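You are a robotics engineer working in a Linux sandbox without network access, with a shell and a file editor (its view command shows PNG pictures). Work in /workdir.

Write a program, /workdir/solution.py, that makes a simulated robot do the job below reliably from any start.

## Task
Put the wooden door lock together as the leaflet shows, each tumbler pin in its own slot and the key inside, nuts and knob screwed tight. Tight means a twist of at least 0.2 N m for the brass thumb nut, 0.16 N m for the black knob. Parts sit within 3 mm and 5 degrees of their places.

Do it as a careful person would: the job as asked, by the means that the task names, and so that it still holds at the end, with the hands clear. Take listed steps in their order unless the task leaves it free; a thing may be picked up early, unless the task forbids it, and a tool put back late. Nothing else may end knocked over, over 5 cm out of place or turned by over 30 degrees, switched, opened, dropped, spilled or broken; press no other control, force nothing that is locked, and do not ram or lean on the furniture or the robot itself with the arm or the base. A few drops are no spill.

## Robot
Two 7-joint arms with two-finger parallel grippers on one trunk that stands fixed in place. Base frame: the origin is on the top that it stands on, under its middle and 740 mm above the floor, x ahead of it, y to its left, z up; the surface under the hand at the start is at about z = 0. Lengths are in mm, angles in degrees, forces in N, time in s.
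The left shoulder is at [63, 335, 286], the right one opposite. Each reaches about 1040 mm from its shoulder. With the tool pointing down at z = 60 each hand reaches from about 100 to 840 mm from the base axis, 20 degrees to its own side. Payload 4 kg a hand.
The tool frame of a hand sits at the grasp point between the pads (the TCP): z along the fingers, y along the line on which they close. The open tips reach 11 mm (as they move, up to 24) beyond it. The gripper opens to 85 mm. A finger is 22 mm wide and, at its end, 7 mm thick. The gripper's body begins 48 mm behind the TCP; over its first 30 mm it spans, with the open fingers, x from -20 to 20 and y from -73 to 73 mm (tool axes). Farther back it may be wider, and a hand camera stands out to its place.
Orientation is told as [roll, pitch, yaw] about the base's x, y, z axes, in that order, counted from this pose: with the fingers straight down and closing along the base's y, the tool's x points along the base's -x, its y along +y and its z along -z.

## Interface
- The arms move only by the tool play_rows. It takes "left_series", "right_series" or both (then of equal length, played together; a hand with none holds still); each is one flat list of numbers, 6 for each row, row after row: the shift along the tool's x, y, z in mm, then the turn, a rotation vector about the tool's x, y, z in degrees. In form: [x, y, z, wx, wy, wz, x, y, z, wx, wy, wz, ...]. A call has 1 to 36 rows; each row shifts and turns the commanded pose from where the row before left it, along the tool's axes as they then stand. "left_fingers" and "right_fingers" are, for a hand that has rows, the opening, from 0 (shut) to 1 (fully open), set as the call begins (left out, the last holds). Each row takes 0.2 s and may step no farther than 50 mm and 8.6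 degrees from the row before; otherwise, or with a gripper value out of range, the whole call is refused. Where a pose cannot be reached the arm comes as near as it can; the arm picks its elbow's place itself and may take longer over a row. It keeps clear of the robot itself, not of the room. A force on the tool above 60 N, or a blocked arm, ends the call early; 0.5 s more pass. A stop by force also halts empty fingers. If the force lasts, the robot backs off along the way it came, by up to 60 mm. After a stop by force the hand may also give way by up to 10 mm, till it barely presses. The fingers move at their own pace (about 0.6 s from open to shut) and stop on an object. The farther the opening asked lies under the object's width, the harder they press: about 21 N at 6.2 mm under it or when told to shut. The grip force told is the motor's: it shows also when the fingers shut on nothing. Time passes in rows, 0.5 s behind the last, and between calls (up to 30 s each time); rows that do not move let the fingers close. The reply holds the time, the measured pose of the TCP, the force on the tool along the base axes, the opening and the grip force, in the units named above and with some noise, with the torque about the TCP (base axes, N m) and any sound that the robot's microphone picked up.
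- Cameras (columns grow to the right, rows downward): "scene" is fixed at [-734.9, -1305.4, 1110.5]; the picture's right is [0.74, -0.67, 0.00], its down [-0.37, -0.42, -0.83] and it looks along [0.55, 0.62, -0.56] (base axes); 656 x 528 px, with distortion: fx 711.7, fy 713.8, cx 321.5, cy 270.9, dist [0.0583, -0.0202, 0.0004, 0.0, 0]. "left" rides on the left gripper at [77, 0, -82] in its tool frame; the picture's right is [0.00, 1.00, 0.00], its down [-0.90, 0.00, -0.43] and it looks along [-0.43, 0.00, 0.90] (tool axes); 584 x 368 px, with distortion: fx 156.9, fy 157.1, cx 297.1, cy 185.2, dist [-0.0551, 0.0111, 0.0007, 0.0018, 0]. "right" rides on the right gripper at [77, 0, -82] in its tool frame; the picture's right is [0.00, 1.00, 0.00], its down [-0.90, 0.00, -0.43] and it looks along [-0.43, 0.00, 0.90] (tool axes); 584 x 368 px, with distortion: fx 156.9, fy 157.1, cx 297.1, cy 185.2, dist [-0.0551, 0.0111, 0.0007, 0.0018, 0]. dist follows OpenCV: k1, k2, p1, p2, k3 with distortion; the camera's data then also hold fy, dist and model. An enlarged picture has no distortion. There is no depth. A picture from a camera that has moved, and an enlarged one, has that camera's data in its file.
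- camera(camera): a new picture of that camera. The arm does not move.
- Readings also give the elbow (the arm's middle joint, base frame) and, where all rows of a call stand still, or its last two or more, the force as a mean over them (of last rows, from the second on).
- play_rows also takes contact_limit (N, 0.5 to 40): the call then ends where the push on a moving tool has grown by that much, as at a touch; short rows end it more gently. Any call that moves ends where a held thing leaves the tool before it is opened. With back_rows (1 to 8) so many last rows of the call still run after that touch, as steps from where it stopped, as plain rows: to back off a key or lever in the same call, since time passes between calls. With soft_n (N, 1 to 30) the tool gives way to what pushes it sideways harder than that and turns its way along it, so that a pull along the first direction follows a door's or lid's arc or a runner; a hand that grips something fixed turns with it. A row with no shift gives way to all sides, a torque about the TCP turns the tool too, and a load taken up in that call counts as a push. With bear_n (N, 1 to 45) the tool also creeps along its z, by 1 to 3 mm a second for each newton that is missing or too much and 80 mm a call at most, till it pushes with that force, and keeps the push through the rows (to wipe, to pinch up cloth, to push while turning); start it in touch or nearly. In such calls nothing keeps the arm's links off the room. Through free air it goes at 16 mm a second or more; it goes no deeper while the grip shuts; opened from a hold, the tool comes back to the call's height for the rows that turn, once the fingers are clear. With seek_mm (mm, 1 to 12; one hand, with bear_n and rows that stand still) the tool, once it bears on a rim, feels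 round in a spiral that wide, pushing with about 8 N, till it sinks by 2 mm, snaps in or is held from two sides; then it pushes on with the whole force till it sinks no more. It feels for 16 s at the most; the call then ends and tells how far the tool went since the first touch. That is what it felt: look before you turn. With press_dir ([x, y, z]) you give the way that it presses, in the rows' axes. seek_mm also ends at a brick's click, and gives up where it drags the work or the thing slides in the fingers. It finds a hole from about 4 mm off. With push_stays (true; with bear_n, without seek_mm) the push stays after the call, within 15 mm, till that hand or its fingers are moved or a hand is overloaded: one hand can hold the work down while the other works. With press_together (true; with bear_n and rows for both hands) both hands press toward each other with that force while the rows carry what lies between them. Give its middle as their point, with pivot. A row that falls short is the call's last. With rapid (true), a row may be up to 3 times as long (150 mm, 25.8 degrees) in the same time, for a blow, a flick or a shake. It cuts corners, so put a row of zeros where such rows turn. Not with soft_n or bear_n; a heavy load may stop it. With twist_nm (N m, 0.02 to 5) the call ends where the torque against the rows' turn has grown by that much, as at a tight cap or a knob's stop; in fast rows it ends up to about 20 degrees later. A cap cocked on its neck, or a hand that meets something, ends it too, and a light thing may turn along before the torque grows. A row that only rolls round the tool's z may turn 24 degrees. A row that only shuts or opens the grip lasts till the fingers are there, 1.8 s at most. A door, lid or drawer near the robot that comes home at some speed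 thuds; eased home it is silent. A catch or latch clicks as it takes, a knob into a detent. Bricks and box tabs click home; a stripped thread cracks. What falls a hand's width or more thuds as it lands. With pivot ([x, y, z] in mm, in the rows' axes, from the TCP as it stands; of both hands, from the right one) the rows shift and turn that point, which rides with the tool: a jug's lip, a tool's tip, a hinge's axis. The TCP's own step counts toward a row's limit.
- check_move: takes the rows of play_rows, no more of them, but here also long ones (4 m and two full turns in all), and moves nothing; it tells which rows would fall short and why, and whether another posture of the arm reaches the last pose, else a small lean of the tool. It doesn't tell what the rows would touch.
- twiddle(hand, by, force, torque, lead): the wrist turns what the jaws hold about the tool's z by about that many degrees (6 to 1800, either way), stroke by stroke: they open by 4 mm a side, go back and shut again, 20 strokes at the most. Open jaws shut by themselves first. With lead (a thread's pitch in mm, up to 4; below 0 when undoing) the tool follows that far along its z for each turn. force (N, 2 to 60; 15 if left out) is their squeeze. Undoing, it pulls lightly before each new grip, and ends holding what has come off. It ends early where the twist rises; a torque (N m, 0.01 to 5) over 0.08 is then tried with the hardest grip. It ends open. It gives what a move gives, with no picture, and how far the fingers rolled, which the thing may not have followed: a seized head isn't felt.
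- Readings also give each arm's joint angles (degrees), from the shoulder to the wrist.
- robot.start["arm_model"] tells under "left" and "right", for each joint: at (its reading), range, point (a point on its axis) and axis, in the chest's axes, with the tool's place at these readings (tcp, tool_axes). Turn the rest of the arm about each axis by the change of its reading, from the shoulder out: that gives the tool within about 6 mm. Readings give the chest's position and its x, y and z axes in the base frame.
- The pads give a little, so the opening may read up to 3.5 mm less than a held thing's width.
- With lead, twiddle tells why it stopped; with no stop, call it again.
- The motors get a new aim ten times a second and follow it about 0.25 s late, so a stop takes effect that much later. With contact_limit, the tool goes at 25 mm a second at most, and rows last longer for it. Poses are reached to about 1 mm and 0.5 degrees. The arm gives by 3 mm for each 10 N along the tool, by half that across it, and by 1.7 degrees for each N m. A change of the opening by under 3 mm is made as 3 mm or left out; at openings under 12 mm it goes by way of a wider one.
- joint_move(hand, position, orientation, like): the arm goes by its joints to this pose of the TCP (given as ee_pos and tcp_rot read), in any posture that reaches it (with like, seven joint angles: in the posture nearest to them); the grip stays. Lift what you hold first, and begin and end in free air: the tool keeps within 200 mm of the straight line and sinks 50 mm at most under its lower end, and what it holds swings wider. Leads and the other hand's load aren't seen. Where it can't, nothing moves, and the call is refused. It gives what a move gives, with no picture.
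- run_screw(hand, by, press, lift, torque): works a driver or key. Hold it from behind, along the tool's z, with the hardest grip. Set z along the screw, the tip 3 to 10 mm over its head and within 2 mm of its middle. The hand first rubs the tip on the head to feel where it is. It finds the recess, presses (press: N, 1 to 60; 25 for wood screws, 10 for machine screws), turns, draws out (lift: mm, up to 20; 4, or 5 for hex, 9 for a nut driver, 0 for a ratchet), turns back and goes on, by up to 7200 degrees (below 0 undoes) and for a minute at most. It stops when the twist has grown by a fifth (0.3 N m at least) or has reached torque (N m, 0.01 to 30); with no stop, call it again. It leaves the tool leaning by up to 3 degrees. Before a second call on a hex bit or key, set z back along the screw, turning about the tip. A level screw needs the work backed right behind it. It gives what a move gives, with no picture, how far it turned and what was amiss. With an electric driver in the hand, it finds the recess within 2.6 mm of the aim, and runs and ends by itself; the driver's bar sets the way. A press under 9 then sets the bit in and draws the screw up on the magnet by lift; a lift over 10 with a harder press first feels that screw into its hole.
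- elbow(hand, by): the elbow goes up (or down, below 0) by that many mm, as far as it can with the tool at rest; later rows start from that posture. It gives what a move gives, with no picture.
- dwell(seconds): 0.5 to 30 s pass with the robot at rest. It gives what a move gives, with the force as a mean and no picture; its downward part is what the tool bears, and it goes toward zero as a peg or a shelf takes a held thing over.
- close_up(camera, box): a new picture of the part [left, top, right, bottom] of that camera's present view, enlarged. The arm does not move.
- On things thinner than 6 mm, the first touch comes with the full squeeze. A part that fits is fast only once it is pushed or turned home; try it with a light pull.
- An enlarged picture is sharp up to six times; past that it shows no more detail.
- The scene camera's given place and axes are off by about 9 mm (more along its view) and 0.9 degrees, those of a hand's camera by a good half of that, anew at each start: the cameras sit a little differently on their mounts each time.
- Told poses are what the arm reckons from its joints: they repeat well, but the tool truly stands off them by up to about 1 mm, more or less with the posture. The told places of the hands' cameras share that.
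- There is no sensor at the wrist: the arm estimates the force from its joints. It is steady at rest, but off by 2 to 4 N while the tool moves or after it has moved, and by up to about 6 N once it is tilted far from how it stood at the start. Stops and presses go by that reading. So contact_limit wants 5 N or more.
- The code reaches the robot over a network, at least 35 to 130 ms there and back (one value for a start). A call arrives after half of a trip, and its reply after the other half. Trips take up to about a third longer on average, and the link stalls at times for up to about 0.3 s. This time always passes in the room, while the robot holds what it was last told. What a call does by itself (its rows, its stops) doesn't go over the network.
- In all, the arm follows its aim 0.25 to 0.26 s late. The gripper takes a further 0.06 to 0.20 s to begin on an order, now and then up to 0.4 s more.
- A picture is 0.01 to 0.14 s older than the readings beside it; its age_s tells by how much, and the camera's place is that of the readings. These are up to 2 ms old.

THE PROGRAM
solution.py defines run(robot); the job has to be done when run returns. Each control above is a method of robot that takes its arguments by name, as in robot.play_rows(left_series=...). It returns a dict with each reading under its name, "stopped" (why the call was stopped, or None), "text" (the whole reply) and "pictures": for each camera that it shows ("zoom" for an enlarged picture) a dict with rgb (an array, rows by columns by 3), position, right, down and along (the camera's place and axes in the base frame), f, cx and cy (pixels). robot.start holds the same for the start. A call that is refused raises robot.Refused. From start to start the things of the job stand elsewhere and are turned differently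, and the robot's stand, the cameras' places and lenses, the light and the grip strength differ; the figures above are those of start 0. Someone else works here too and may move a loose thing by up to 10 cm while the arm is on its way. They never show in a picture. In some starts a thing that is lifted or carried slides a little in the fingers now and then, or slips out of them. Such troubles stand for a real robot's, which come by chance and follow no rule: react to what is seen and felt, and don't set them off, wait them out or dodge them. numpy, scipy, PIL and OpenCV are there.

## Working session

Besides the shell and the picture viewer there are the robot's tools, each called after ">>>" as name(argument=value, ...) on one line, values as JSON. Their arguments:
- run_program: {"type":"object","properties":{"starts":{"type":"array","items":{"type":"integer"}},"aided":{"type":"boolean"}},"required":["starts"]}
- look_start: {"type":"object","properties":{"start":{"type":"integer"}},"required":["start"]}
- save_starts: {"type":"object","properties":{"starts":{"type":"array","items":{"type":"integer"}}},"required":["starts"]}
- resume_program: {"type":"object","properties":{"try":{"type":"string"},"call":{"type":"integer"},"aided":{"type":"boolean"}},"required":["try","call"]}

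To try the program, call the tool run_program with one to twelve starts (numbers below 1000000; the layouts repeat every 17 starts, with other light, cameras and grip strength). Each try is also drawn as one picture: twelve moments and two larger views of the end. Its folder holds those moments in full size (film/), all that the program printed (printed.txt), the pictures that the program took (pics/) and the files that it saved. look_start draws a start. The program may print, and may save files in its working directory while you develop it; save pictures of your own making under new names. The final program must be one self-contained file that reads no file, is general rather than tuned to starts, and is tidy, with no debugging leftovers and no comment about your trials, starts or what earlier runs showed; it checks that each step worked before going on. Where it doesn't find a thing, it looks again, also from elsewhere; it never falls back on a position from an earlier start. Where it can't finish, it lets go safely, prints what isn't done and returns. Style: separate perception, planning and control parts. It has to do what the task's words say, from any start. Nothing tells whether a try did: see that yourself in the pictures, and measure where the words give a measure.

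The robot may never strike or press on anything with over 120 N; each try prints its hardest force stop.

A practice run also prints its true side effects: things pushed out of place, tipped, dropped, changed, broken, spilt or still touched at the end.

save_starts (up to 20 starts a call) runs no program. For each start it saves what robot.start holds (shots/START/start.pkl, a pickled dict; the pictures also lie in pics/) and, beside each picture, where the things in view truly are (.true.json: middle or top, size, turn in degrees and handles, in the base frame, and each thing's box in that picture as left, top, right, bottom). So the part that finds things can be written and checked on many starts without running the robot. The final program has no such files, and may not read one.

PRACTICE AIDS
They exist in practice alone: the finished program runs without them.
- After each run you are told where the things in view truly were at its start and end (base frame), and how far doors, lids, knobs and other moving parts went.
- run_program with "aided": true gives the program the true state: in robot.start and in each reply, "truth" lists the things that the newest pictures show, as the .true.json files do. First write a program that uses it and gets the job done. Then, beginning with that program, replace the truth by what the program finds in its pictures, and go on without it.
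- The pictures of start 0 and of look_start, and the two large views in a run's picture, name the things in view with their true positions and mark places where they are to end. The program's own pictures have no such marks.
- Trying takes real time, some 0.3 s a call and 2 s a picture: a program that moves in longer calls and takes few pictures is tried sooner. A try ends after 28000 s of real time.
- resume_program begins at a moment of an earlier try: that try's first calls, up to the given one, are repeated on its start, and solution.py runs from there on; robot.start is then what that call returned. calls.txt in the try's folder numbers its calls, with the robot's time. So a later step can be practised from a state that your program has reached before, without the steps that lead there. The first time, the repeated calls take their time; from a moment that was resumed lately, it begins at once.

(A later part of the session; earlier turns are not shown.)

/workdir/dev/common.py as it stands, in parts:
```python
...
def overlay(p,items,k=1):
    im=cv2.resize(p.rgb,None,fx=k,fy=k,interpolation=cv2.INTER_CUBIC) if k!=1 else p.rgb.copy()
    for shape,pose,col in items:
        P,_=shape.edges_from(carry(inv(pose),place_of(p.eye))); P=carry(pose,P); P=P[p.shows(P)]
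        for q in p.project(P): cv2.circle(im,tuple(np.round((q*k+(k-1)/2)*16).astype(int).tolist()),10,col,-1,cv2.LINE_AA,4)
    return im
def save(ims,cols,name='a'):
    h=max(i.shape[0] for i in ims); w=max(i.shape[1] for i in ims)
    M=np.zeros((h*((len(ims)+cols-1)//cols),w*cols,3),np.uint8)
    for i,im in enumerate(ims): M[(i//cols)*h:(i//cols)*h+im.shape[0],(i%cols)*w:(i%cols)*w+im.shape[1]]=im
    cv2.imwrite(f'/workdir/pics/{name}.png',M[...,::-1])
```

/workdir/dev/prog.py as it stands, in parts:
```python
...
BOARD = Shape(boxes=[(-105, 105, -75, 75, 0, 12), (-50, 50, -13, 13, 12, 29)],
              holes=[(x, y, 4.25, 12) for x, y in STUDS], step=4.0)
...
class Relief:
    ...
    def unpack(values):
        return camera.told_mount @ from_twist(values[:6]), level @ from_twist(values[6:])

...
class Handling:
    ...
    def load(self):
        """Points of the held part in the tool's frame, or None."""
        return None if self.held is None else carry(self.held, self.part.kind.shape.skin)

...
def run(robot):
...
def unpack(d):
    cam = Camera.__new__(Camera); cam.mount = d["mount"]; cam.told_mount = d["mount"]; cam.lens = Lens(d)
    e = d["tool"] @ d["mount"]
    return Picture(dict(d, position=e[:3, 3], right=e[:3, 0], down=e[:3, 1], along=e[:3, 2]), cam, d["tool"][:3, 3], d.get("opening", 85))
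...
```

>>> run_program(starts=[68,69,70,71,72,73,74,75,76,77,78,79], aided=false)

```text
start 68: the program ran to its end; ended at 1372 s after 757 calls; force stops 0; side effects: none; picture: runs/029_start68/film.png
truly, at the start (base frame, mm): notched sliding bar middle [447.0, 275.0, 18.0], turned 3.0 degrees; red tumbler pin middle [469.0, 53.0, 12.0], turned -162.0 degrees; cream tumbler pin middle [180.0, 76.0, 12.0], turned 168.0 degrees; black tumbler pin middle [366.0, 193.0, 12.0], turned 105.0 degrees; yellow tumbler pin middle [500.0, -41.0, 12.0], turned -51.0 degrees; toothed wooden key middle [295.0, -24.0, 6.0], turned 4.0 degrees; lock front board middle [216.0, -513.0, 15.0], turned -59.0 degrees; brass thumb nut middle [489.0, -383.0, 7.0], turned -28.0 degrees; brass thumb nut middle [498.0, -466.0, 7.0], turned -67.0 degrees; brass thumb nut middle [498.0, -239.0, 7.0], turned -20.0 degrees; brass thumb nut middle [185.0, -256.0, 7.0], turned 135.0 degrees; black knob middle [207.0, 239.0, 16.0], turned 56.0 degrees; lock leaflet middle [678.0, -223.0, 133.0], turned -89.0 degrees
truly, at the end (base frame, mm): notched sliding bar middle [315.0, -254.0, 42.0], turned -90.0 degrees; red tumbler pin middle [359.0, -195.0, 36.0], turned -90.0 degrees; cream tumbler pin middle [360.0, -225.0, 36.0], turned -90.0 degrees; black tumbler pin middle [360.0, -255.0, 36.0], turned -90.0 degrees; yellow tumbler pin middle [360.0, -285.0, 36.0], turned -90.0 degrees; toothed wooden key middle [358.0, -191.0, 42.0], turned -90.0 degrees; lock front board middle [346.0, -240.0, 64.0], turned 90.0 degrees; brass thumb nut middle [286.0, -328.0, 69.0], turned -37.0 degrees; brass thumb nut middle [404.0, -328.0, 69.0], turned -76.0 degrees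; brass thumb nut middle [404.0, -152.0, 69.0], turned -11.0 degrees; brass thumb nut middle [286.0, -152.0, 69.0], turned 124.0 degrees; black knob middle [315.0, -384.0, 64.0], turned -32.0 degrees
Trying again: the right arm was stopped: stopped in row 4 (right hand): the held thing left the tool; the commanded pose is now the measured one.
The lock is together.

start 69: the program ran to its end; ended at 1506 s after 824 calls; force stops 0; side effects: none; picture: runs/029_start69/film.png
truly, at the start (base frame, mm): notched sliding bar middle [162.0, 78.0, 18.0], turned 94.0 degrees; red tumbler pin middle [263.0, 105.0, 12.0], turned -95.0 degrees; cream tumbler pin middle [80.0, -24.0, 12.0], turned -169.0 degrees; black tumbler pin middle [444.0, 145.0, 12.0], turned 14.0 degrees; yellow tumbler pin middle [249.0, 154.0, 12.0], turned -114.0 degrees; toothed wooden key middle [359.0, 53.0, 6.0], turned -90.0 degrees; lock front board middle [933.0, -72.0, 15.0], turned 115.0 degrees; brass thumb nut middle [676.0, 152.0, 7.0], turned -80.0 degrees; brass thumb nut middle [527.0, 135.0, 7.0], turned -27.0 degrees; brass thumb nut middle [729.0, -200.0, 7.0], turned -138.0 degrees; brass thumb nut middle [782.0, -106.0, 7.0], turned 98.0 degrees; black knob middle [72.0, 122.0, 16.0], turned -59.0 degrees; lock leaflet middle [481.0, 313.0, 133.0], turned 1.0 degrees
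truly, at the end (base frame, mm): notched sliding bar middle [603.0, -35.0, 42.0], turned 0.0 degrees; red tumbler pin middle [545.0, 10.0, 36.0], turned -1.0 degrees; cream tumbler pin middle [575.0, 10.0, 36.0], turned -1.0 degrees; black tumbler pin middle [605.0, 9.0, 36.0], turned -1.0 degrees; yellow tumbler pin middle [635.0, 10.0, 36.0], turned -1.0 degrees; toothed wooden key middle [541.0, 7.0, 42.0], turned 0.0 degrees; lock front board middle [590.0, -4.0, 64.0], turned -180.0 degrees; brass thumb nut middle [502.0, 54.0, 69.0], turned -107.0 degrees; brass thumb nut middle [678.0, 54.0, 69.0], turned -47.0 degrees; brass thumb nut middle [678.0, -64.0, 68.0], turned -152.0 degrees; brass thumb nut middle [502.0, -64.0, 69.0], turned 104.0 degrees; black knob middle [733.0, -35.0, 64.0], turned -113.0 degrees; lock leaflet middle [481.0, 313.0, 133.0], turned 1.0 degrees
Trying again: the cream pin has been moved.
Trying again: the front board doesn't sit.
The lock is together.

start 70: the program ran to its end; ended at 1320 s after 719 calls; force stops 0; side effects: none; picture: runs/029_start70/film.png
truly, at the start (base frame, mm): notched sliding bar middle [314.0, 310.0, 18.0], turned 9.0 degrees; red tumbler pin middle [149.0, 159.0, 12.0], turned -31.0 degrees; cream tumbler pin middle [620.0, 153.0, 12.0], turned -77.0 degrees; black tumbler pin middle [488.0, 154.0, 12.0], turned 78.0 degrees; yellow tumbler pin middle [490.0, 404.0, 12.0], turned 32.0 degrees; toothed wooden key middle [274.0, 70.0, 6.0], turned -4.0 degrees; lock front board middle [336.0, -428.0, 15.0], turned -82.0 degrees; brass thumb nut middle [470.0, 41.0, 7.0], turned -116.0 degrees; brass thumb nut middle [520.0, -258.0, 7.0], turned -102.0 degrees; brass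 thumb nut middle [492.0, -34.0, 7.0], turned 32.0 degrees; brass thumb nut middle [557.0, -438.0, 7.0], turned 117.0 degrees; black knob middle [420.0, 209.0, 16.0], turned 146.0 degrees; lock leaflet middle [659.0, -113.0, 133.0], turned -90.0 degrees
truly, at the end (base frame, mm): notched sliding bar middle [315.0, -153.0, 42.0], turned -90.0 degrees; red tumbler pin middle [360.0, -95.0, 36.0], turned -90.0 degrees; cream tumbler pin middle [359.0, -125.0, 36.0], turned -90.0 degrees; black tumbler pin middle [359.0, -155.0, 36.0], turned -90.0 degrees; yellow tumbler pin middle [359.0, -185.0, 36.0], turned -91.0 degrees; toothed wooden key middle [358.0, -92.0, 42.0], turned -90.0 degrees; lock front board middle [346.0, -140.0, 64.0], turned 90.0 degrees; brass thumb nut middle [404.0, -52.0, 69.0], turned -137.0 degrees; brass thumb nut middle [286.0, -52.0, 69.0], turned -133.0 degrees; brass thumb nut middle [286.0, -228.0, 69.0], turned -26.0 degrees; brass thumb nut middle [404.0, -228.0, 69.0], turned 126.0 degrees; black knob middle [315.0, -283.0, 64.0], turned 101.0 degrees; louvre slat middle [320.0, -760.0, 30.0], turned 76.0 degrees
The lock is together.

start 71: the program ran to its end; ended at 1416 s after 792 calls; force stops 0; side effects: none; picture: runs/029_start71/film.png
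truly, at the start (base frame, mm): notched sliding bar middle [427.0, 316.0, 18.0], turned -1.0 degrees; red tumbler pin middle [156.0, 236.0, 12.0], turned 22.0 degrees; cream tumbler pin middle [584.0, 196.0, 12.0], turned 136.0 degrees; black tumbler pin middle [409.0, 368.0, 12.0], turned 102.0 degrees; yellow tumbler pin middle [304.0, 167.0, 12.0], turned 57.0 degrees; toothed wooden key middle [251.0, 60.0, 6.0], turned -2.0 degrees; lock front board middle [388.0, -462.0, 15.0], turned -53.0 degrees; brass thumb nut middle [493.0, -201.0, 7.0], turned -48.0 degrees; brass thumb nut middle [222.0, -182.0, 7.0], turned 26.0 degrees; brass thumb nut middle [509.0, -145.0, 7.0], turned 81.0 degrees; brass thumb nut middle [559.0, -388.0, 7.0], turned -132.0 degrees; black knob middle [234.0, 347.0, 16.0], turned 136.0 degrees; lock leaflet middle [657.0, -104.0, 133.0], turned -91.0 degrees
truly, at the end (base frame, mm): notched sliding bar middle [315.0, -154.0, 42.0], turned -90.0 degrees; red tumbler pin middle [359.0, -95.0, 36.0], turned -90.0 degrees; cream tumbler pin middle [360.0, -125.0, 36.0], turned -90.0 degrees; black tumbler pin middle [359.0, -155.0, 36.0], turned -90.0 degrees; yellow tumbler pin middle [359.0, -185.0, 36.0], turned -90.0 degrees; toothed wooden key middle [357.0, -91.0, 42.0], turned -90.0 degrees; lock front board middle [345.0, -140.0, 64.0], turned 90.0 degrees; brass thumb nut middle [286.0, -228.0, 69.0], turned -96.0 degrees; brass thumb nut middle [286.0, -52.0, 69.0], turned -34.0 degrees; brass thumb nut middle [404.0, -52.0, 69.0], turned 75.0 degrees; brass thumb nut middle [404.0, -228.0, 69.0], turned -130.0 degrees; black knob middle [315.0, -284.0, 64.0], turned -120.0 degrees
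The lock is together.

start 72: the program ran to its end; ended at 1414 s after 780 calls; force stops 0; side effects: none; picture: runs/029_start72/film.png
truly, at the start (base frame, mm): notched sliding bar middle [166.0, 153.0, 18.0], turned 77.0 degrees; red tumbler pin middle [-10.0, -91.0, 12.0], turned 52.0 degrees; cream tumbler pin middle [-108.0, -76.0, 12.0], turned -16.0 degrees; black tumbler pin middle [308.0, 168.0, 12.0], turned 101.0 degrees; yellow tumbler pin middle [247.0, -208.0, 12.0], turned 42.0 degrees; toothed wooden key middle [269.0, -26.0, 6.0], turned 92.0 degrees; lock front board middle [800.0, -50.0, 15.0], turned -125.0 degrees; brass thumb nut middle [449.0, 138.0, 7.0], turned 86.0 degrees; brass thumb nut middle [346.0, 112.0, 7.0], turned 141.0 degrees; brass thumb nut middle [790.0, 133.0, 7.0], turned 99.0 degrees; brass thumb nut middle [508.0, 165.0, 7.0], turned 54.0 degrees; black knob middle [134.0, -112.0, 16.0], turned -133.0 degrees; lock leaflet middle [478.0, 331.0, 133.0], turned 0.0 degrees
truly, at the end (base frame, mm): notched sliding bar middle [504.0, -35.0, 42.0], turned 0.0 degrees; black tumbler pin middle [505.0, 9.0, 36.0], turned 0.0 degrees; yellow tumbler pin middle [535.0, 9.0, 36.0], turned -1.0 degrees; toothed wooden key middle [441.0, 7.0, 42.0], turned 0.0 degrees; lock front board middle [490.0, -5.0, 64.0], turned 180.0 degrees; brass thumb nut middle [402.0, 54.0, 69.0], turned 71.0 degrees; brass thumb nut middle [578.0, 54.0, 68.0], turned 148.0 degrees; brass thumb nut middle [402.0, -64.0, 69.0], turned 47.0 degrees; brass thumb nut middle [578.0, -64.0, 68.0], turned 21.0 degrees; black knob middle [634.0, -35.0, 64.0], turned -87.0 degrees; lock leaflet middle [478.0, 331.0,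 133.0], turned 0.0 degrees
Trying again: the front board doesn't sit.
The lock is together.

start 73: the program ran to its end; ended at 1548 s after 795 calls; force stops 0; side effects: none; picture: runs/029_start73/film.png
truly, at the start (base frame, mm): notched sliding bar middle [149.0, 89.0, 18.0], turned 90.0 degrees; red tumbler pin middle [299.0, 38.0, 12.0], turned -176.0 degrees; cream tumbler pin middle [222.0, -42.0, 12.0], turned -23.0 degrees; black tumbler pin middle [384.0, -185.0, 12.0], turned 50.0 degrees; yellow tumbler pin middle [296.0, 134.0, 12.0], turned -24.0 degrees; toothed wooden key middle [379.0, 18.0, 6.0], turned 98.0 degrees; lock front board middle [926.0, -122.0, 15.0], turned -6.0 degrees; brass thumb nut middle [625.0, 109.0, 7.0], turned -5.0 degrees; brass thumb nut middle [896.0, 213.0, 7.0], turned -31.0 degrees; brass thumb nut middle [559.0, 143.0, 7.0], turned -67.0 degrees; brass thumb nut middle [638.0, -153.0, 7.0], turned 159.0 degrees; black knob middle [-12.0, 122.0, 16.0], turned 67.0 degrees; lock leaflet middle [558.0, 312.0, 133.0], turned -2.0 degrees
truly, at the end (base frame, mm): notched sliding bar middle [606.0, -35.0, 42.0], turned 0.0 degrees; red tumbler pin middle [545.0, 10.0, 36.0], turned 0.0 degrees; cream tumbler pin middle [575.0, 10.0, 36.0], turned 0.0 degrees; black tumbler pin middle [605.0, 11.0, 36.0], turned 0.0 degrees; yellow tumbler pin middle [635.0, 10.0, 36.0], turned 0.0 degrees; toothed wooden key middle [541.0, 8.0, 42.0], turned 0.0 degrees; lock front board middle [590.0, -4.0, 64.0], turned 0.0 degrees; brass thumb nut middle [678.0, 54.0, 69.0], turned 33.0 degrees; brass thumb nut middle [502.0, -64.0, 69.0], turned -86.0 degrees; brass thumb nut middle [502.0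, 54.0, 69.0], turned -92.0 degrees; brass thumb nut middle [678.0, -64.0, 68.0], turned 154.0 degrees; black knob middle [736.0, -35.0, 65.0], turned -40.0 degrees; lock leaflet middle [558.0, 312.0, 133.0], turned -2.0 degrees
Trying again: the right arm was stopped: stopped in row 5 (right hand): the held thing left the tool; the commanded pose is now the measured one.
Trying again: the front board doesn't sit.
Trying again: the left arm was stopped: stopped in row 5 (left hand): the held thing left the tool; the commanded pose is now the measured one.
The lock is together.

start 74: the program ran to its end; ended at 1507 s after 836 calls; force stops 0; side effects: none; picture: runs/029_start74/film.png
truly, at the start (base frame, mm): notched sliding bar middle [122.0, -57.0, 18.0], turned 81.0 degrees; red tumbler pin middle [283.0, -210.0, 12.0], turned -94.0 degrees; cream tumbler pin middle [302.0, -44.0, 12.0], turned 32.0 degrees; black tumbler pin middle [281.0, 117.0, 12.0], turned -79.0 degrees; yellow tumbler pin middle [215.0, 85.0, 12.0], turned -179.0 degrees; toothed wooden key middle [393.0, -12.0, 6.0], turned 102.0 degrees; lock front board middle [918.0, -53.0, 15.0], turned -75.0 degrees; brass thumb nut middle [769.0, 313.0, 7.0], turned -39.0 degrees; brass thumb nut middle [527.0, 144.0, 7.0], turned -3.0 degrees; brass thumb nut middle [737.0, 174.0, 7.0], turned -134.0 degrees; brass thumb nut middle [615.0, 147.0, 7.0], turned -123.0 degrees; black knob middle [158.0, 190.0, 16.0], turned 147.0 degrees; lock leaflet middle [481.0, 309.0, 133.0], turned 1.0 degrees
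truly, at the end (base frame, mm): notched sliding bar middle [604.0, -35.0, 42.0], turned 0.0 degrees; red tumbler pin middle [545.0, 10.0, 36.0], turned -1.0 degrees; cream tumbler pin middle [575.0, 9.0, 36.0], turned 0.0 degrees; black tumbler pin middle [605.0, 10.0, 36.0], turned -1.0 degrees; yellow tumbler pin middle [635.0, 10.0, 36.0], turned -1.0 degrees; toothed wooden key middle [541.0, 8.0, 42.0], turned 0.0 degrees; lock front board middle [591.0, -5.0, 64.0], turned 0.0 degrees; brass thumb nut middle [502.0, -64.0, 69.0], turned -105.0 degrees; brass thumb nut middle [502.0, 54.0, 69.0], turned -15.0 degrees; brass thumb nut middle [678.0, 54.0, 68.0], turned -167.0 degrees; brass thumb nut middle [678.0, -64.0, 69.0], turned -140.0 degrees; black knob middle [734.0, -35.0, 64.0], turned 112.0 degrees; lock leaflet middle [481.0, 309.0, 133.0], turned 1.0 degrees
Trying again: the fingers met something on their way to the bar.
The lock is together.

start 75: the program ran to its end; ended at 1256 s after 701 calls; force stops 0; side effects: none; picture: runs/029_start75/film.png
truly, at the start (base frame, mm): notched sliding bar middle [375.0, 155.0, 18.0], turned 0.0 degrees; red tumbler pin middle [513.0, -111.0, 12.0], turned -161.0 degrees; cream tumbler pin middle [352.0, 345.0, 12.0], turned 63.0 degrees; black tumbler pin middle [357.0, 246.0, 12.0], turned 85.0 degrees; yellow tumbler pin middle [201.0, -73.0, 12.0], turned -105.0 degrees; toothed wooden key middle [284.0, 89.0, 6.0], turned -4.0 degrees; lock front board middle [326.0, -588.0, 15.0], turned 170.0 degrees; brass thumb nut middle [499.0, -327.0, 7.0], turned -19.0 degrees; brass thumb nut middle [476.0, -263.0, 7.0], turned -178.0 degrees; brass thumb nut middle [571.0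, -494.0, 7.0], turned 99.0 degrees; brass thumb nut middle [558.0, -440.0, 7.0], turned 49.0 degrees; black knob middle [574.0, 200.0, 16.0], turned 150.0 degrees; cover bead middle [345.0, -731.0, 6.0], turned 0.0 degrees; cover bead middle [345.0, -795.0, 6.0], turned 0.0 degrees; lock leaflet middle [663.0, -160.0, 133.0], turned -87.0 degrees; corner peg middle [472.0, -869.0, 35.0], turned -90.0 degrees
truly, at the end (base frame, mm): notched sliding bar middle [315.0, -254.0, 42.0], turned -90.0 degrees; red tumbler pin middle [360.0, -195.0, 36.0], turned -89.0 degrees; cream tumbler pin middle [359.0, -225.0, 36.0], turned -89.0 degrees; black tumbler pin middle [360.0, -255.0, 36.0], turned -90.0 degrees; yellow tumbler pin middle [360.0, -285.0, 36.0], turned -90.0 degrees; toothed wooden key middle [357.0, -191.0, 42.0], turned -90.0 degrees; lock front board middle [345.0, -240.0, 64.0], turned -90.0 degrees; brass thumb nut middle [286.0, -328.0, 68.0], turned -90.0 degrees; brass thumb nut middle [404.0, -152.0, 69.0], turned -174.0 degrees; brass thumb nut middle [286.0, -152.0, 69.0], turned 136.0 degrees; brass thumb nut middle [404.0, -328.0, 68.0], turned 43.0 degrees; black knob middle [315.0, -384.0, 64.0], turned -134.0 degrees
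The lock is together.

start 76: the program ran to its end; ended at 1622 s after 847 calls; force stops 0; side effects: none; picture: runs/029_start76/film.png
truly, at the start (base frame, mm): notched sliding bar middle [136.0, 50.0, 18.0], turned 91.0 degrees; red tumbler pin middle [411.0, 80.0, 12.0], turned 175.0 degrees; cream tumbler pin middle [321.0, 107.0, 12.0], turned -114.0 degrees; black tumbler pin middle [354.0, 3.0, 12.0], turned -106.0 degrees; yellow tumbler pin middle [218.0, 45.0, 12.0], turned 178.0 degrees; toothed wooden key middle [398.0, -163.0, 6.0], turned -70.0 degrees; lock front board middle [928.0, -18.0, 15.0], turned -5.0 degrees; brass thumb nut middle [762.0, 223.0, 7.0], turned -66.0 degrees; brass thumb nut middle [476.0, 145.0, 7.0], turned 28.0 degrees; brass thumb nut middle [849.0, 172.0, 7.0], turned -128.0 degrees; brass thumb nut middle [712.0, -181.0, 7.0], turned 176.0 degrees; black knob middle [168.0, -133.0, 16.0], turned 79.0 degrees; lock leaflet middle [516.0, 324.0, 133.0], turned -2.0 degrees
truly, at the end (base frame, mm): notched sliding bar middle [605.0, -35.0, 42.0], turned 0.0 degrees; red tumbler pin middle [545.0, 9.0, 36.0], turned 1.0 degrees; cream tumbler pin middle [575.0, 10.0, 36.0], turned 1.0 degrees; black tumbler pin middle [605.0, 10.0, 36.0], turned 1.0 degrees; yellow tumbler pin middle [635.0, 10.0, 36.0], turned 1.0 degrees; toothed wooden key middle [542.0, 7.0, 42.0], turned 0.0 degrees; lock front board middle [590.0, -5.0, 64.0], turned 0.0 degrees; brass thumb nut middle [678.0, 54.0, 69.0], turned -111.0 degrees; brass thumb nut middle [502.0, 54.0, 69.0], turned 19.0 degrees; brass thumb nut middle [502.0, -64.0, 69.0], turned -177.0 degrees; brass thumb nut middle [678.0, -64.0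, 69.0], turned 173.0 degrees; black knob middle [735.0, -36.0, 64.0], turned 123.0 degrees; lock leaflet middle [516.0, 324.0, 133.0], turned -2.0 degrees
Trying again: the front board doesn't sit.
The lock is together.

start 77: the program ran to its end; ended at 1287 s after 740 calls; force stops 0; side effects: none; picture: runs/029_start77/film.png
truly, at the start (base frame, mm): notched sliding bar middle [360.0, 271.0, 18.0], turned -1.0 degrees; red tumbler pin middle [167.0, 54.0, 12.0], turned -117.0 degrees; cream tumbler pin middle [475.0, 355.0, 12.0], turned 94.0 degrees; black tumbler pin middle [241.0, 347.0, 12.0], turned -71.0 degrees; yellow tumbler pin middle [331.0, 192.0, 12.0], turned 107.0 degrees; toothed wooden key middle [403.0, 48.0, 6.0], turned -170.0 degrees; lock front board middle [302.0, -462.0, 15.0], turned 73.0 degrees; brass thumb nut middle [575.0, -429.0, 7.0], turned -132.0 degrees; brass thumb nut middle [496.0, -275.0, 7.0], turned 27.0 degrees; brass thumb nut middle [470.0, -73.0, 7.0], turned -99.0 degrees; brass thumb nut middle [494.0, -175.0, 7.0], turned 33.0 degrees; black knob middle [323.0, 409.0, 16.0], turned -80.0 degrees; lock leaflet middle [641.0, -85.0, 133.0], turned -89.0 degrees
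truly, at the end (base frame, mm): notched sliding bar middle [315.0, -154.0, 42.0], turned -90.0 degrees; red tumbler pin middle [359.0, -95.0, 36.0], turned -90.0 degrees; cream tumbler pin middle [360.0, -125.0, 36.0], turned -90.0 degrees; black tumbler pin middle [360.0, -155.0, 36.0], turned -90.0 degrees; yellow tumbler pin middle [360.0, -185.0, 36.0], turned -90.0 degrees; toothed wooden key middle [357.0, -92.0, 42.0], turned -90.0 degrees; lock front board middle [345.0, -140.0, 64.0], turned -90.0 degrees; brass thumb nut middle [404.0, -228.0, 69.0], turned -116.0 degrees; brass thumb nut middle [286.0, -52.0, 69.0], turned 25.0 degrees; brass thumb nut middle [404.0, -52.0, 69.0], turned -93.0 degrees; brass thumb nut middle [286.0, -228.0, 69.0], turned -25.0 degrees; black knob middle [315.0, -284.0, 64.0], turned -155.0 degrees; louvre slat middle [320.0, -760.0, 30.0], turned 76.0 degrees
Trying again: the bar has been moved.
The lock is together.

start 78: the program ran to its end; ended at 1324 s after 767 calls; force stops 0; side effects: none; picture: runs/029_start78/film.png
truly, at the start (base frame, mm): notched sliding bar middle [484.0, 288.0, 18.0], turned -5.0 degrees; red tumbler pin middle [155.0, 214.0, 12.0], turned 167.0 degrees; cream tumbler pin middle [518.0, 450.0, 12.0], turned 124.0 degrees; black tumbler pin middle [192.0, 333.0, 12.0], turned -108.0 degrees; yellow tumbler pin middle [336.0, 410.0, 12.0], turned -156.0 degrees; toothed wooden key middle [302.0, 97.0, 6.0], turned 16.0 degrees; lock front board middle [237.0, -427.0, 15.0], turned -103.0 degrees; brass thumb nut middle [498.0, -124.0, 7.0], turned 142.0 degrees; brass thumb nut middle [507.0, -279.0, 7.0], turned 156.0 degrees; brass thumb nut middle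 [428.0, -457.0, 7.0], turned -42.0 degrees; brass thumb nut middle [642.0, -410.0, 7.0], turned -123.0 degrees; black knob middle [482.0, 51.0, 16.0], turned 31.0 degrees; lock leaflet middle [654.0, -131.0, 133.0], turned -86.0 degrees; cover bead middle [345.0, -631.0, 6.0], turned 0.0 degrees
truly, at the end (base frame, mm): notched sliding bar middle [315.0, -156.0, 42.0], turned -90.0 degrees; red tumbler pin middle [360.0, -95.0, 36.0], turned -90.0 degrees; cream tumbler pin middle [360.0, -125.0, 36.0], turned -90.0 degrees; black tumbler pin middle [359.0, -155.0, 36.0], turned -90.0 degrees; yellow tumbler pin middle [360.0, -185.0, 36.0], turned -91.0 degrees; toothed wooden key middle [358.0, -92.0, 42.0], turned -90.0 degrees; lock front board middle [345.0, -140.0, 64.0], turned -90.0 degrees; brass thumb nut middle [404.0, -52.0, 69.0], turned 140.0 degrees; brass thumb nut middle [404.0, -228.0, 69.0], turned 156.0 degrees; brass thumb nut middle [286.0, -228.0, 69.0], turned -3.0 degrees; brass thumb nut middle [286.0, -52.0, 69.0], turned 0.0 degrees; black knob middle [314.0, -286.0, 64.0], turned 1.0 degrees; louvre slat middle [320.0, -760.0, 30.0], turned 76.0 degrees
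The lock is together.

start 79: the program ran to its end; ended at 1575 s after 877 calls; force stops 0; side effects: none; picture: runs/029_start79/film.png
truly, at the start (base frame, mm): notched sliding bar middle [419.0, 335.0, 18.0], turned -13.0 degrees; red tumbler pin middle [218.0, -156.0, 12.0], turned -153.0 degrees; cream tumbler pin middle [386.0, 101.0, 12.0], turned -67.0 degrees; black tumbler pin middle [131.0, 201.0, 12.0], turned 126.0 degrees; yellow tumbler pin middle [506.0, 110.0, 12.0], turned 18.0 degrees; toothed wooden key middle [518.0, -124.0, 6.0], turned -89.0 degrees; lock front board middle [294.0, -569.0, 15.0], turned 124.0 degrees; brass thumb nut middle [196.0, -269.0, 7.0], turned -143.0 degrees; brass thumb nut middle [500.0, -345.0, 7.0], turned -16.0 degrees; brass thumb nut middle [459.0, -510.0, 7.0], turned 25.0 degrees; brass thumb nut middle [650.0, -470.0, 7.0], turned 167.0 degrees; black knob middle [218.0, 102.0, 16.0], turned 177.0 degrees; cover bead middle [345.0, -731.0, 6.0], turned 0.0 degrees; lock leaflet middle [670.0, -166.0, 133.0], turned -93.0 degrees; cover bead middle [345.0, -795.0, 6.0], turned 0.0 degrees; corner peg middle [472.0, -869.0, 35.0], turned -90.0 degrees
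truly, at the end (base frame, mm): notched sliding bar middle [315.0, -254.0, 42.0], turned -90.0 degrees; red tumbler pin middle [360.0, -195.0, 36.0], turned -90.0 degrees; cream tumbler pin middle [359.0, -225.0, 36.0], turned -90.0 degrees; yellow tumbler pin middle [360.0, -285.0, 36.0], turned -90.0 degrees; toothed wooden key middle [357.0, -191.0, 42.0], turned -90.0 degrees; lock front board middle [346.0, -240.0, 64.0], turned -90.0 degrees; brass thumb nut middle [286.0, -152.0, 68.0], turned -151.0 degrees; brass thumb nut middle [404.0, -152.0, 69.0], turned -5.0 degrees; brass thumb nut middle [286.0, -328.0, 68.0], turned 37.0 degrees; brass thumb nut middle [404.0, -328.0, 69.0], turned 161.0 degrees; black knob middle [315.0, -384.0, 64.0], turned -83.0 degrees
Trying again: the red pin has been moved.
Trying again: the right arm was stopped: stopped (right hand): the held thing left the tool; the commanded pose is now the measured one.
The lock is together.
```

View /workdir/runs/029_start72/film.png

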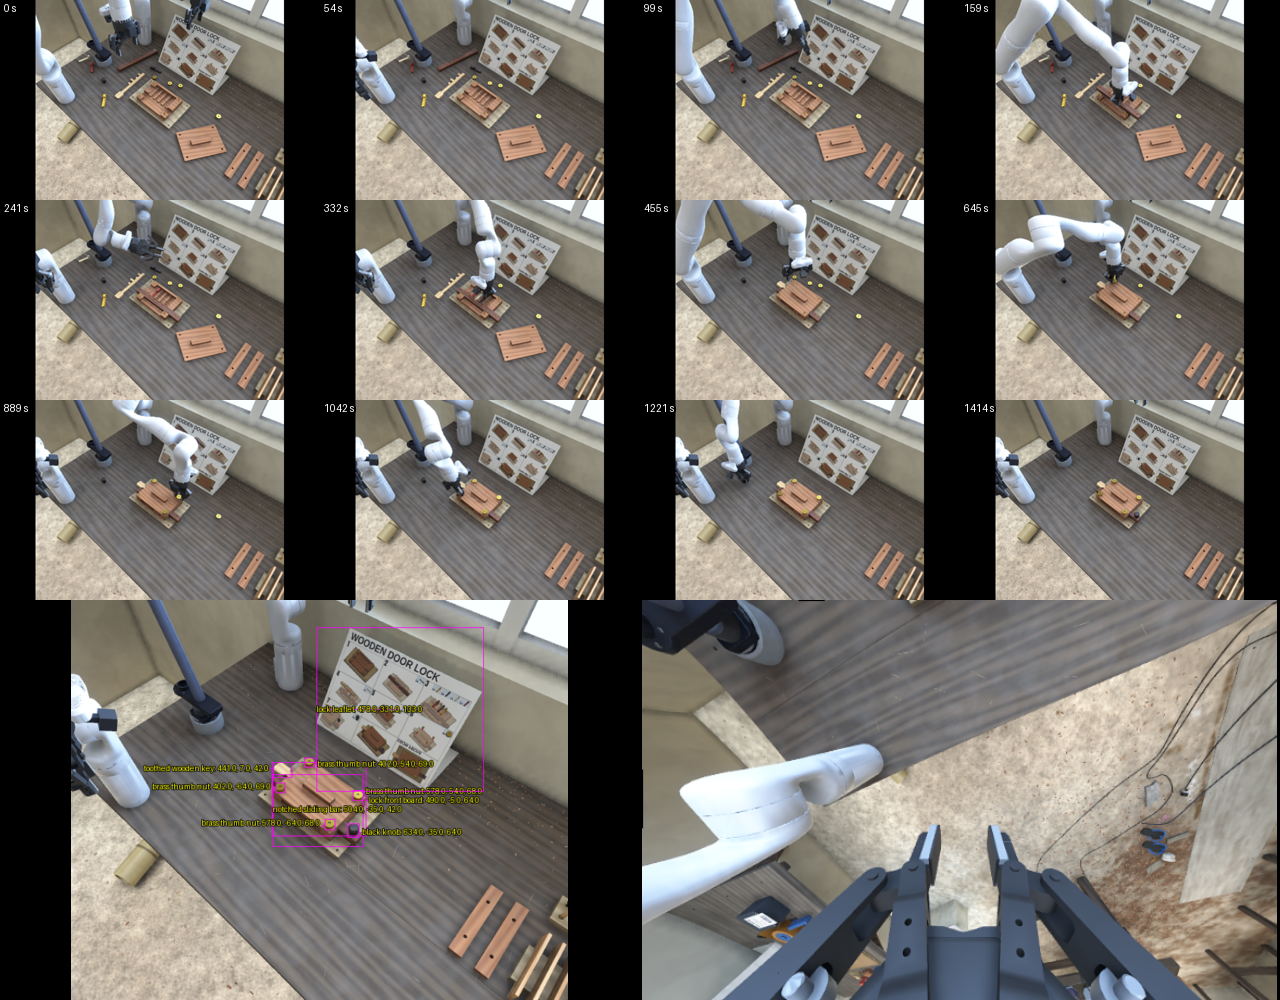

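```bash
cd /workdir; cp solution.py dev/final_029.py; ls runs/029_start72; ls runs/029_start72/pics | wc -l; head -5 runs/029_start72/calls.txt | cut -c1-400; grep -n "twist\|torque" runs/029_start72/calls.txt | tail -5 | cut -c1-400
```

```text
calls.txt
film
film.png
pics
printed.txt
solution.py
354
1 0.1 s camera
2 0.2 s camera
3 10.9 s close_up
4 13.6 s close_up
5 20.2 s joint_move
```

```bash
cd /workdir; ls runs/029_start72/pics | head -8; ls runs/029_start72/pics | tail -8; cat runs/029_start72/printed.txt; awk '$2>330 && $2<480' runs/029_start72/calls.txt | tr '\n' ';'; cat dev/mont.py
```

```text
000_left.json
000_left.png
000_right.json
000_right.png
000_scene.json
000_scene.png
001_left.json
001_left.png
804_zoom.json
804_zoom.png
807_zoom.json
807_zoom.png
810_zoom.json
810_zoom.png
833_zoom.json
833_zoom.png
Trying again: the front board doesn't sit.
The lock is together.
159 332.0 s play_rows;160 333.6 s play_rows;161 333.7 s close_up;162 334.7 s play_rows;163 335.7 s play_rows;164 337.1 s play_rows;165 338.5 s play_rows;166 338.8 s close_up;167 344.6 s joint_move;168 345.6 s play_rows;169 345.7 s close_up;170 346.7 s play_rows;171 349.1 s play_rows;172 349.2 s close_up;173 350.4 s play_rows;174 352.0 s play_rows;175 352.1 s close_up;176 357.0 s joint_move;177 357.1 s close_up;178 357.2 s close_up;179 358.6 s play_rows;180 358.7 s close_up;181 358.8 s close_up;182 359.9 s play_rows;183 362.6 s play_rows;184 364.2 s play_rows;185 364.3 s close_up;186 365.3 s play_rows;187 366.5 s play_rows;188 367.9 s play_rows;189 369.2 s play_rows;190 369.3 s close_up;191 370.6 s joint_move;192 372.0 s play_rows;193 372.2 s close_up;194 372.4 s close_up;195 372.5 s close_up;196 372.6 s close_up;197 372.7 s close_up;198 372.8 s close_up;199 376.3 s joint_move;200 381.2 s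 joint_move;201 382.4 s play_rows;202 382.4 s close_up;203 383.5 s play_rows;204 385.8 s play_rows;205 385.9 s close_up;206 387.1 s play_rows;207 388.7 s play_rows;208 388.8 s close_up;209 392.3 s joint_move;210 395.5 s joint_move;211 395.6 s close_up;212 395.9 s close_up;213 397.3 s play_rows;214 397.4 s close_up;215 397.7 s close_up;216 398.8 s play_rows;217 400.7 s play_rows;218 402.5 s play_rows;219 402.6 s close_up;220 404.0 s play_rows;221 405.2 s play_rows;222 406.6 s play_rows;223 408.0 s play_rows;224 408.1 s close_up;225 410.0 s joint_move;226 411.2 s play_rows;227 411.3 s close_up;228 411.4 s close_up;229 411.6 s close_up;230 411.7 s close_up;231 411.8 s close_up;232 411.9 s close_up;233 412.0 s close_up;234 417.4 s joint_move;235 418.6 s play_rows;236 418.7 s close_up;237 419.2 s close_up;238 420.7 s close_up;239 422.1 s play_rows;240 424.4 s play_rows;241 424.5 s close_up;242 426.1 s play_rows;243 427.7 s play_rows;244 427.7 s close_up;245 432.0 s joint_move;246 435.9 s joint_move;247 436.0 s close_up;248 436.3 s close_up;249 437.5 s play_rows;250 437.6 s close_up;251 437.9 s close_up;252 438.9 s play_rows;253 441.7 s play_rows;254 443.5 s play_rows;255 443.6 s close_up;256 445.0 s play_rows;257 446.0 s play_rows;258 447.4 s play_rows;259 448.7 s play_rows;260 448.8 s close_up;261 449.6 s play_rows;262 450.6 s play_rows;263 453.3 s joint_move;264 454.5 s play_rows;265 454.6 s close_up;266 455.1 s close_up;267 455.2 s close_up;268 455.3 s close_up;269 455.4 s close_up;270 460.0 s joint_move;271 460.1 s close_up;272 460.7 s close_up;273 460.8 s close_up;274 460.9 s close_up;275 461.0 s close_up;276 463.0 s close_up;277 470.7 s joint_move;278 470.7 s close_up;279 471.4 s close_up;280 471.5 s close_up;281 471.6 s close_up;282 471.7 s close_up;import sys,pickle
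from PIL import Image
out,cols,scale=sys.argv[1],int(sys.argv[2]),float(sys.argv[3])
ims=[]
for f in sys.argv[4:]:
    im=Image.fromarray(pickle.load(open(f,'rb'))['rgb']) if f.endswith('pkl') else Image.open(f).convert('RGB')
    ims.append(im.resize((int(im.width*scale),int(im.height*scale)),Image.LANCZOS) if scale!=1 else im)
w=max(i.width for i in ims);h=max(i.height for i in ims)
M=Image.new('RGB',(w*cols,h*((len(ims)+cols-1)//cols)))
for i,im in enumerate(ims): M.paste(im,((i%cols)*w,(i//cols)*h))
M.save(out)
```

```bash
cd /workdir; cat runs/029_start72/pics/260_zoom.json 2>/dev/null || ls runs/029_start72/pics | grep -E "^2[3-9].*png" | tr '\n' ' '; ls runs/029_start72/pics | grep -E "^2[2-9].*png" | tr '\n' ' '
```

```text
230_zoom.png 234_zoom.png 237_zoom.png 241_zoom.png 244_zoom.png 245_zoom.png 247_zoom.png 248_zoom.png 252_zoom.png 257_zoom.png 261_zoom.png 262_zoom.png 263_zoom.png 264_zoom.png 265_zoom.png 266_zoom.png 267_zoom.png 270_zoom.png 271_zoom.png 272_zoom.png 275_zoom.png 278_zoom.png 282_zoom.png 283_zoom.png 285_zoom.png 286_zoom.png 290_zoom.png 295_zoom.png 222_zoom.png 225_zoom.png 226_zoom.png 227_zoom.png 228_zoom.png 229_zoom.png 230_zoom.png 234_zoom.png 237_zoom.png 241_zoom.png 244_zoom.png 245_zoom.png 247_zoom.png 248_zoom.png 252_zoom.png 257_zoom.png 261_zoom.png 262_zoom.png 263_zoom.png 264_zoom.png 265_zoom.png 266_zoom.png 267_zoom.png 270_zoom.png 271_zoom.png 272_zoom.png 275_zoom.png 278_zoom.png 282_zoom.png 283_zoom.png 285_zoom.png 286_zoom.png 290_zoom.png 295_zoom.png 
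```

```bash
cd /workdir; cat > dev/pic.py <<'E'
# usage: pic.py OUT COLS SCALE RUN call [call ...]   (pictures by call number)
import sys,glob,subprocess,re
def pics(run):
    calls=[l.split() for l in open(f'/workdir/runs/{run}/calls.txt')]
    calls=[int(c[0]) for c in calls if c[3] in ('camera','close_up')]
    files=sorted((f for f in glob.glob(f'/workdir/runs/{run}/pics/*.png') if '/000_' not in f), key=lambda f:int(re.findall(r'/(\d+)_[a-z]+.png',f)[0]))
    assert len(calls)==len(files),(len(calls),len(files))
    return dict(zip(calls,files))
if __name__=='__main__':
    P=pics(sys.argv[4])
    subprocess.run(['python','/workdir/dev/mont.py',*sys.argv[1:4],*[P[int(c)] for c in sys.argv[5:]]])
E
python dev/pic.py /tmp/a.png 2 1 029_start72 227 228 255 260; python -c "
from PIL import Image; print(Image.open('/tmp/a.png').size)"
```

```text
(1168, 744)
```

View /tmp/a.png

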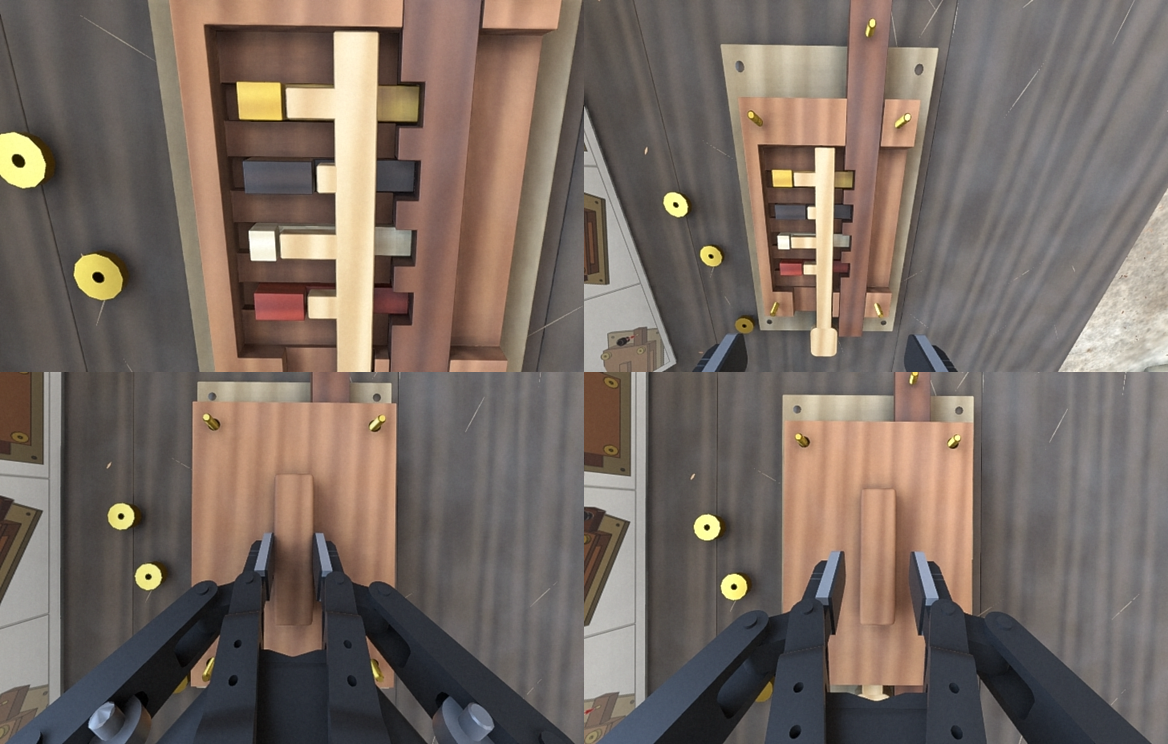

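```bash
cd /workdir/dev; cat ../runs/029_start72/pics/295_zoom.json; echo; grep -h "CHECK front" ../runs/02[1-7]*/log.txt | cut -c1-100 | sort -k13 | awk '{print}' | head -50
```

```text
{"position": [516.9, -5.7, 240.5], "right": [-0.0012, -1.0, -0.0006], "down": [-1.0, 0.0012, 0.0072], "along": [-0.0072, 0.0006, -1.0], "f": 231.1, "cx": 294.6, "cy": 147.1, "age_s": 0.048}
  471.2 #288 CHECK front board [1.51 0.10 0.08 | 0.01 -0.02 -0.27] 0.49
  374.8 #251 CHECK front board [0.42 0.32 0.62 | 0.02 -0.02 0.06] 0.52
  835.7 #529 CHECK front board [-0.12 -0.32 0.96 | 0.04 -0.05 0.04] 0.62
  422.7 #264 CHECK front board [-0.93 0.33 1.93 | -0.06 -0.08 -0.16] 0.67
  922.4 #485 CHECK front board [-0.22 0.88 0.47 | 0.01 -0.09 0.19] 0.67
  790.0 #487 CHECK front board [-0.06 0.63 0.91 | -0.01 -0.04 0.08] 0.68
  383.0 #249 CHECK front board [-0.15 0.67 1.74 | -0.04 -0.05 0.20] 0.7
 1506.0 #786 CHECK front board [-0.24 0.75 0.51 | 0.06 0.04 0.18] 0.71
 1166.0 #712 CHECK front board [-0.26 0.74 0.34 | -0.01 0.07 0.04] 0.73
 1244.9 #694 CHECK front board [0.05 -0.17 0.09 | 0.01 0.03 0.04] 0.73
 1943.2 #1199 CHECK front board [-0.07 0.06 0.30 | 0.05 0.02 -0.06] 0.73
  909.6 #522 CHECK front board [-0.14 0.35 -0.04 | -0.01 0.10 -0.12] 0.74
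 1069.1 #684 CHECK front board [0.39 -0.87 0.32 | 0.00 0.00 0.21] 0.74
  649.6 #358 CHECK front board [0.91 0.73 1.03 | 0.09 -0.02 -0.06] 0.75
  954.3 #583 CHECK front board [0.10 0.44 0.67 | 0.05 -0.01 -0.12] 0.76
  766.1 #488 CHECK front board [-1.16 -0.10 2.56 | 0.03 -0.10 0.14] 0.77
 1392.6 #813 CHECK front board [0.48 0.21 0.67 | 0.09 -0.02 0.16] 0.82
  406.5 #261 CHECK front board [0.13 -0.08 -0.02 | 0.07 0.01 -0.23] 0.83
```

```bash
cd /workdir/dev; grep -A1 "CHECK front" ../runs/02[1-7]*/log.txt | grep -v "^--" | cut -c1-130 | paste - - | awk '{print $1,$7,$8,$9,$14,$NF}' ; cat common.py | head -40; sed -n 1,30p v.py
```

```text
../runs/021_start35/log.txt: [0.42 0.32 0.62 0.52 081_check
../runs/021_start36/log.txt: [0.13 -0.08 -0.02 0.83 088_check
../runs/021_start38/log.txt: [-0.93 0.33 1.93 0.67 093_check
../runs/021_start40/log.txt: [1.51 0.10 0.08 0.49 094_check
../runs/021_start44/log.txt: [-0.22 0.88 0.47 0.67 173_check
../runs/021_start50/log.txt: [-0.15 0.67 1.74 0.7 083_check
../runs/022_start0/log.txt: [-0.14 0.35 -0.04 0.74 141_check
../runs/023_start52/log.txt: [-0.12 -0.32 0.96 0.62 183_check
../runs/024_start58/log.txt: [0.10 0.44 0.67 0.76 038_check
../runs/026_start56/log.txt: [-1.16 -0.10 2.56 0.77 170_check
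../runs/026_start60/log.txt: [-0.24 0.75 0.51 0.71 264_check
../runs/026_start63/log.txt: [0.05 -0.17 0.09 0.73 226_check
../runs/026_start65/log.txt: [0.91 0.73 1.03 0.75 113_check
../runs/027_start53/log.txt: [-0.26 0.74 0.34 0.73 261_check
../runs/027_start55/log.txt: [-0.06 0.63 0.91 0.68 165_check
../runs/027_start57/log.txt: [0.39 -0.87 0.32 0.74 229_check
../runs/027_start66/log.txt: [-0.07 0.06 0.30 0.73 450_check
../runs/027_start67/log.txt: [0.48 0.21 0.67 0.82 297_check
import sys,pickle,time,json,glob; sys.path.insert(0,'/workdir/dev')
from prog import *
def truth(s):
    T={}
    for c in ['scene','left','right']:
        for t in json.load(open(f'/workdir/shots/{s%17}/pics/000_{c}.true.json'))['things']: T[(t['name'],tuple(t['centre']))]=t
    return list(T.values())
SH={'notched sliding bar':BAR,'toothed wooden key':KEY,'lock front board':BOARD,'brass thumb nut':NUT,'black knob':KNOB,**{c+' tumbler pin':PINS[c] for c in PINS}}
def tpose(t): return shift(*t['centre'][:2])@spin(Z,t['yaw'])
def surveys():
    for f in sorted(glob.glob('/workdir/runs/012*/survey.pkl')+glob.glob('/workdir/runs/*/k/*survey.pkl')):
        s=int(f.split('start')[1].split('/')[0]); d=pickle.load(open(f,'rb'))
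        yield s,d,[unpack(p) for p in d['pictures']]
def overlay(p,items,k=1):
    im=cv2.resize(p.rgb,None,fx=k,fy=k,interpolation=cv2.INTER_CUBIC) if k!=1 else p.rgb.copy()
    for shape,pose,col in items:
        P,_=shape.edges_from(carry(inv(pose),place_of(p.eye))); P=carry(pose,P); P=P[p.shows(P)]
        for q in p.project(P): cv2.circle(im,tuple(np.round((q*k+(k-1)/2)*16).astype(int).tolist()),10,col,-1,cv2.LINE_AA,4)
    return im
def save(ims,cols,name='a'):
    h=max(i.shape[0] for i in ims); w=max(i.shape[1] for i in ims)
    M=np.zeros((h*((len(ims)+cols-1)//cols),w*cols,3),np.uint8)
    for i,im in enumerate(ims): M[(i//cols)*h:(i//cols)*h+im.shape[0],(i%cols)*w:(i%cols)*w+im.shape[1]]=im
    cv2.imwrite(f'/workdir/pics/{name}.png',M[...,::-1])
from common import *
# usage: v.py run_folder cols numbers...
run=sys.argv[1]; ims=[]
for n in sys.argv[3:]:
    f=glob.glob(f'/workdir/runs/{run}/k/{int(n):03d}_*')[0]; d=pickle.load(open(f,'rb'))
    for p in map(unpack,d['pictures']):
        sh=KINDS[d['kind']].shape if 'kind' in d else LOCK
        im=overlay(p,[(sh,d['pose'],(0,255,0))]) if d.get('pose') is not None else p.rgb.copy()
        cv2.putText(im,f.split('/')[-1][:-4],(5,15),0,0.5,(255,255,0),1); ims.append(im)
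save(ims,int(sys.argv[2]))
```

```bash
cd /workdir/dev; cat > t_board.py <<'E'
from common import *
ims=[]
for run,k in (('021_start40',94),('021_start35',81),('026_start56',170),('021_start38',93)):
    d=pickle.load(open(f'/workdir/runs/{run}/k/{k:03d}_check.pkl','rb')); p=unpack(d['pictures'][0])
    im=overlay(p,[(BOARD,d['guess'],(255,0,0)),(BOARD,d['pose'],(0,255,0))],2)
    ims.append(im[:, 250:950])
save(ims,2)
E
OMP_NUM_THREADS=1 python t_board.py
```

```text
(no output)
```

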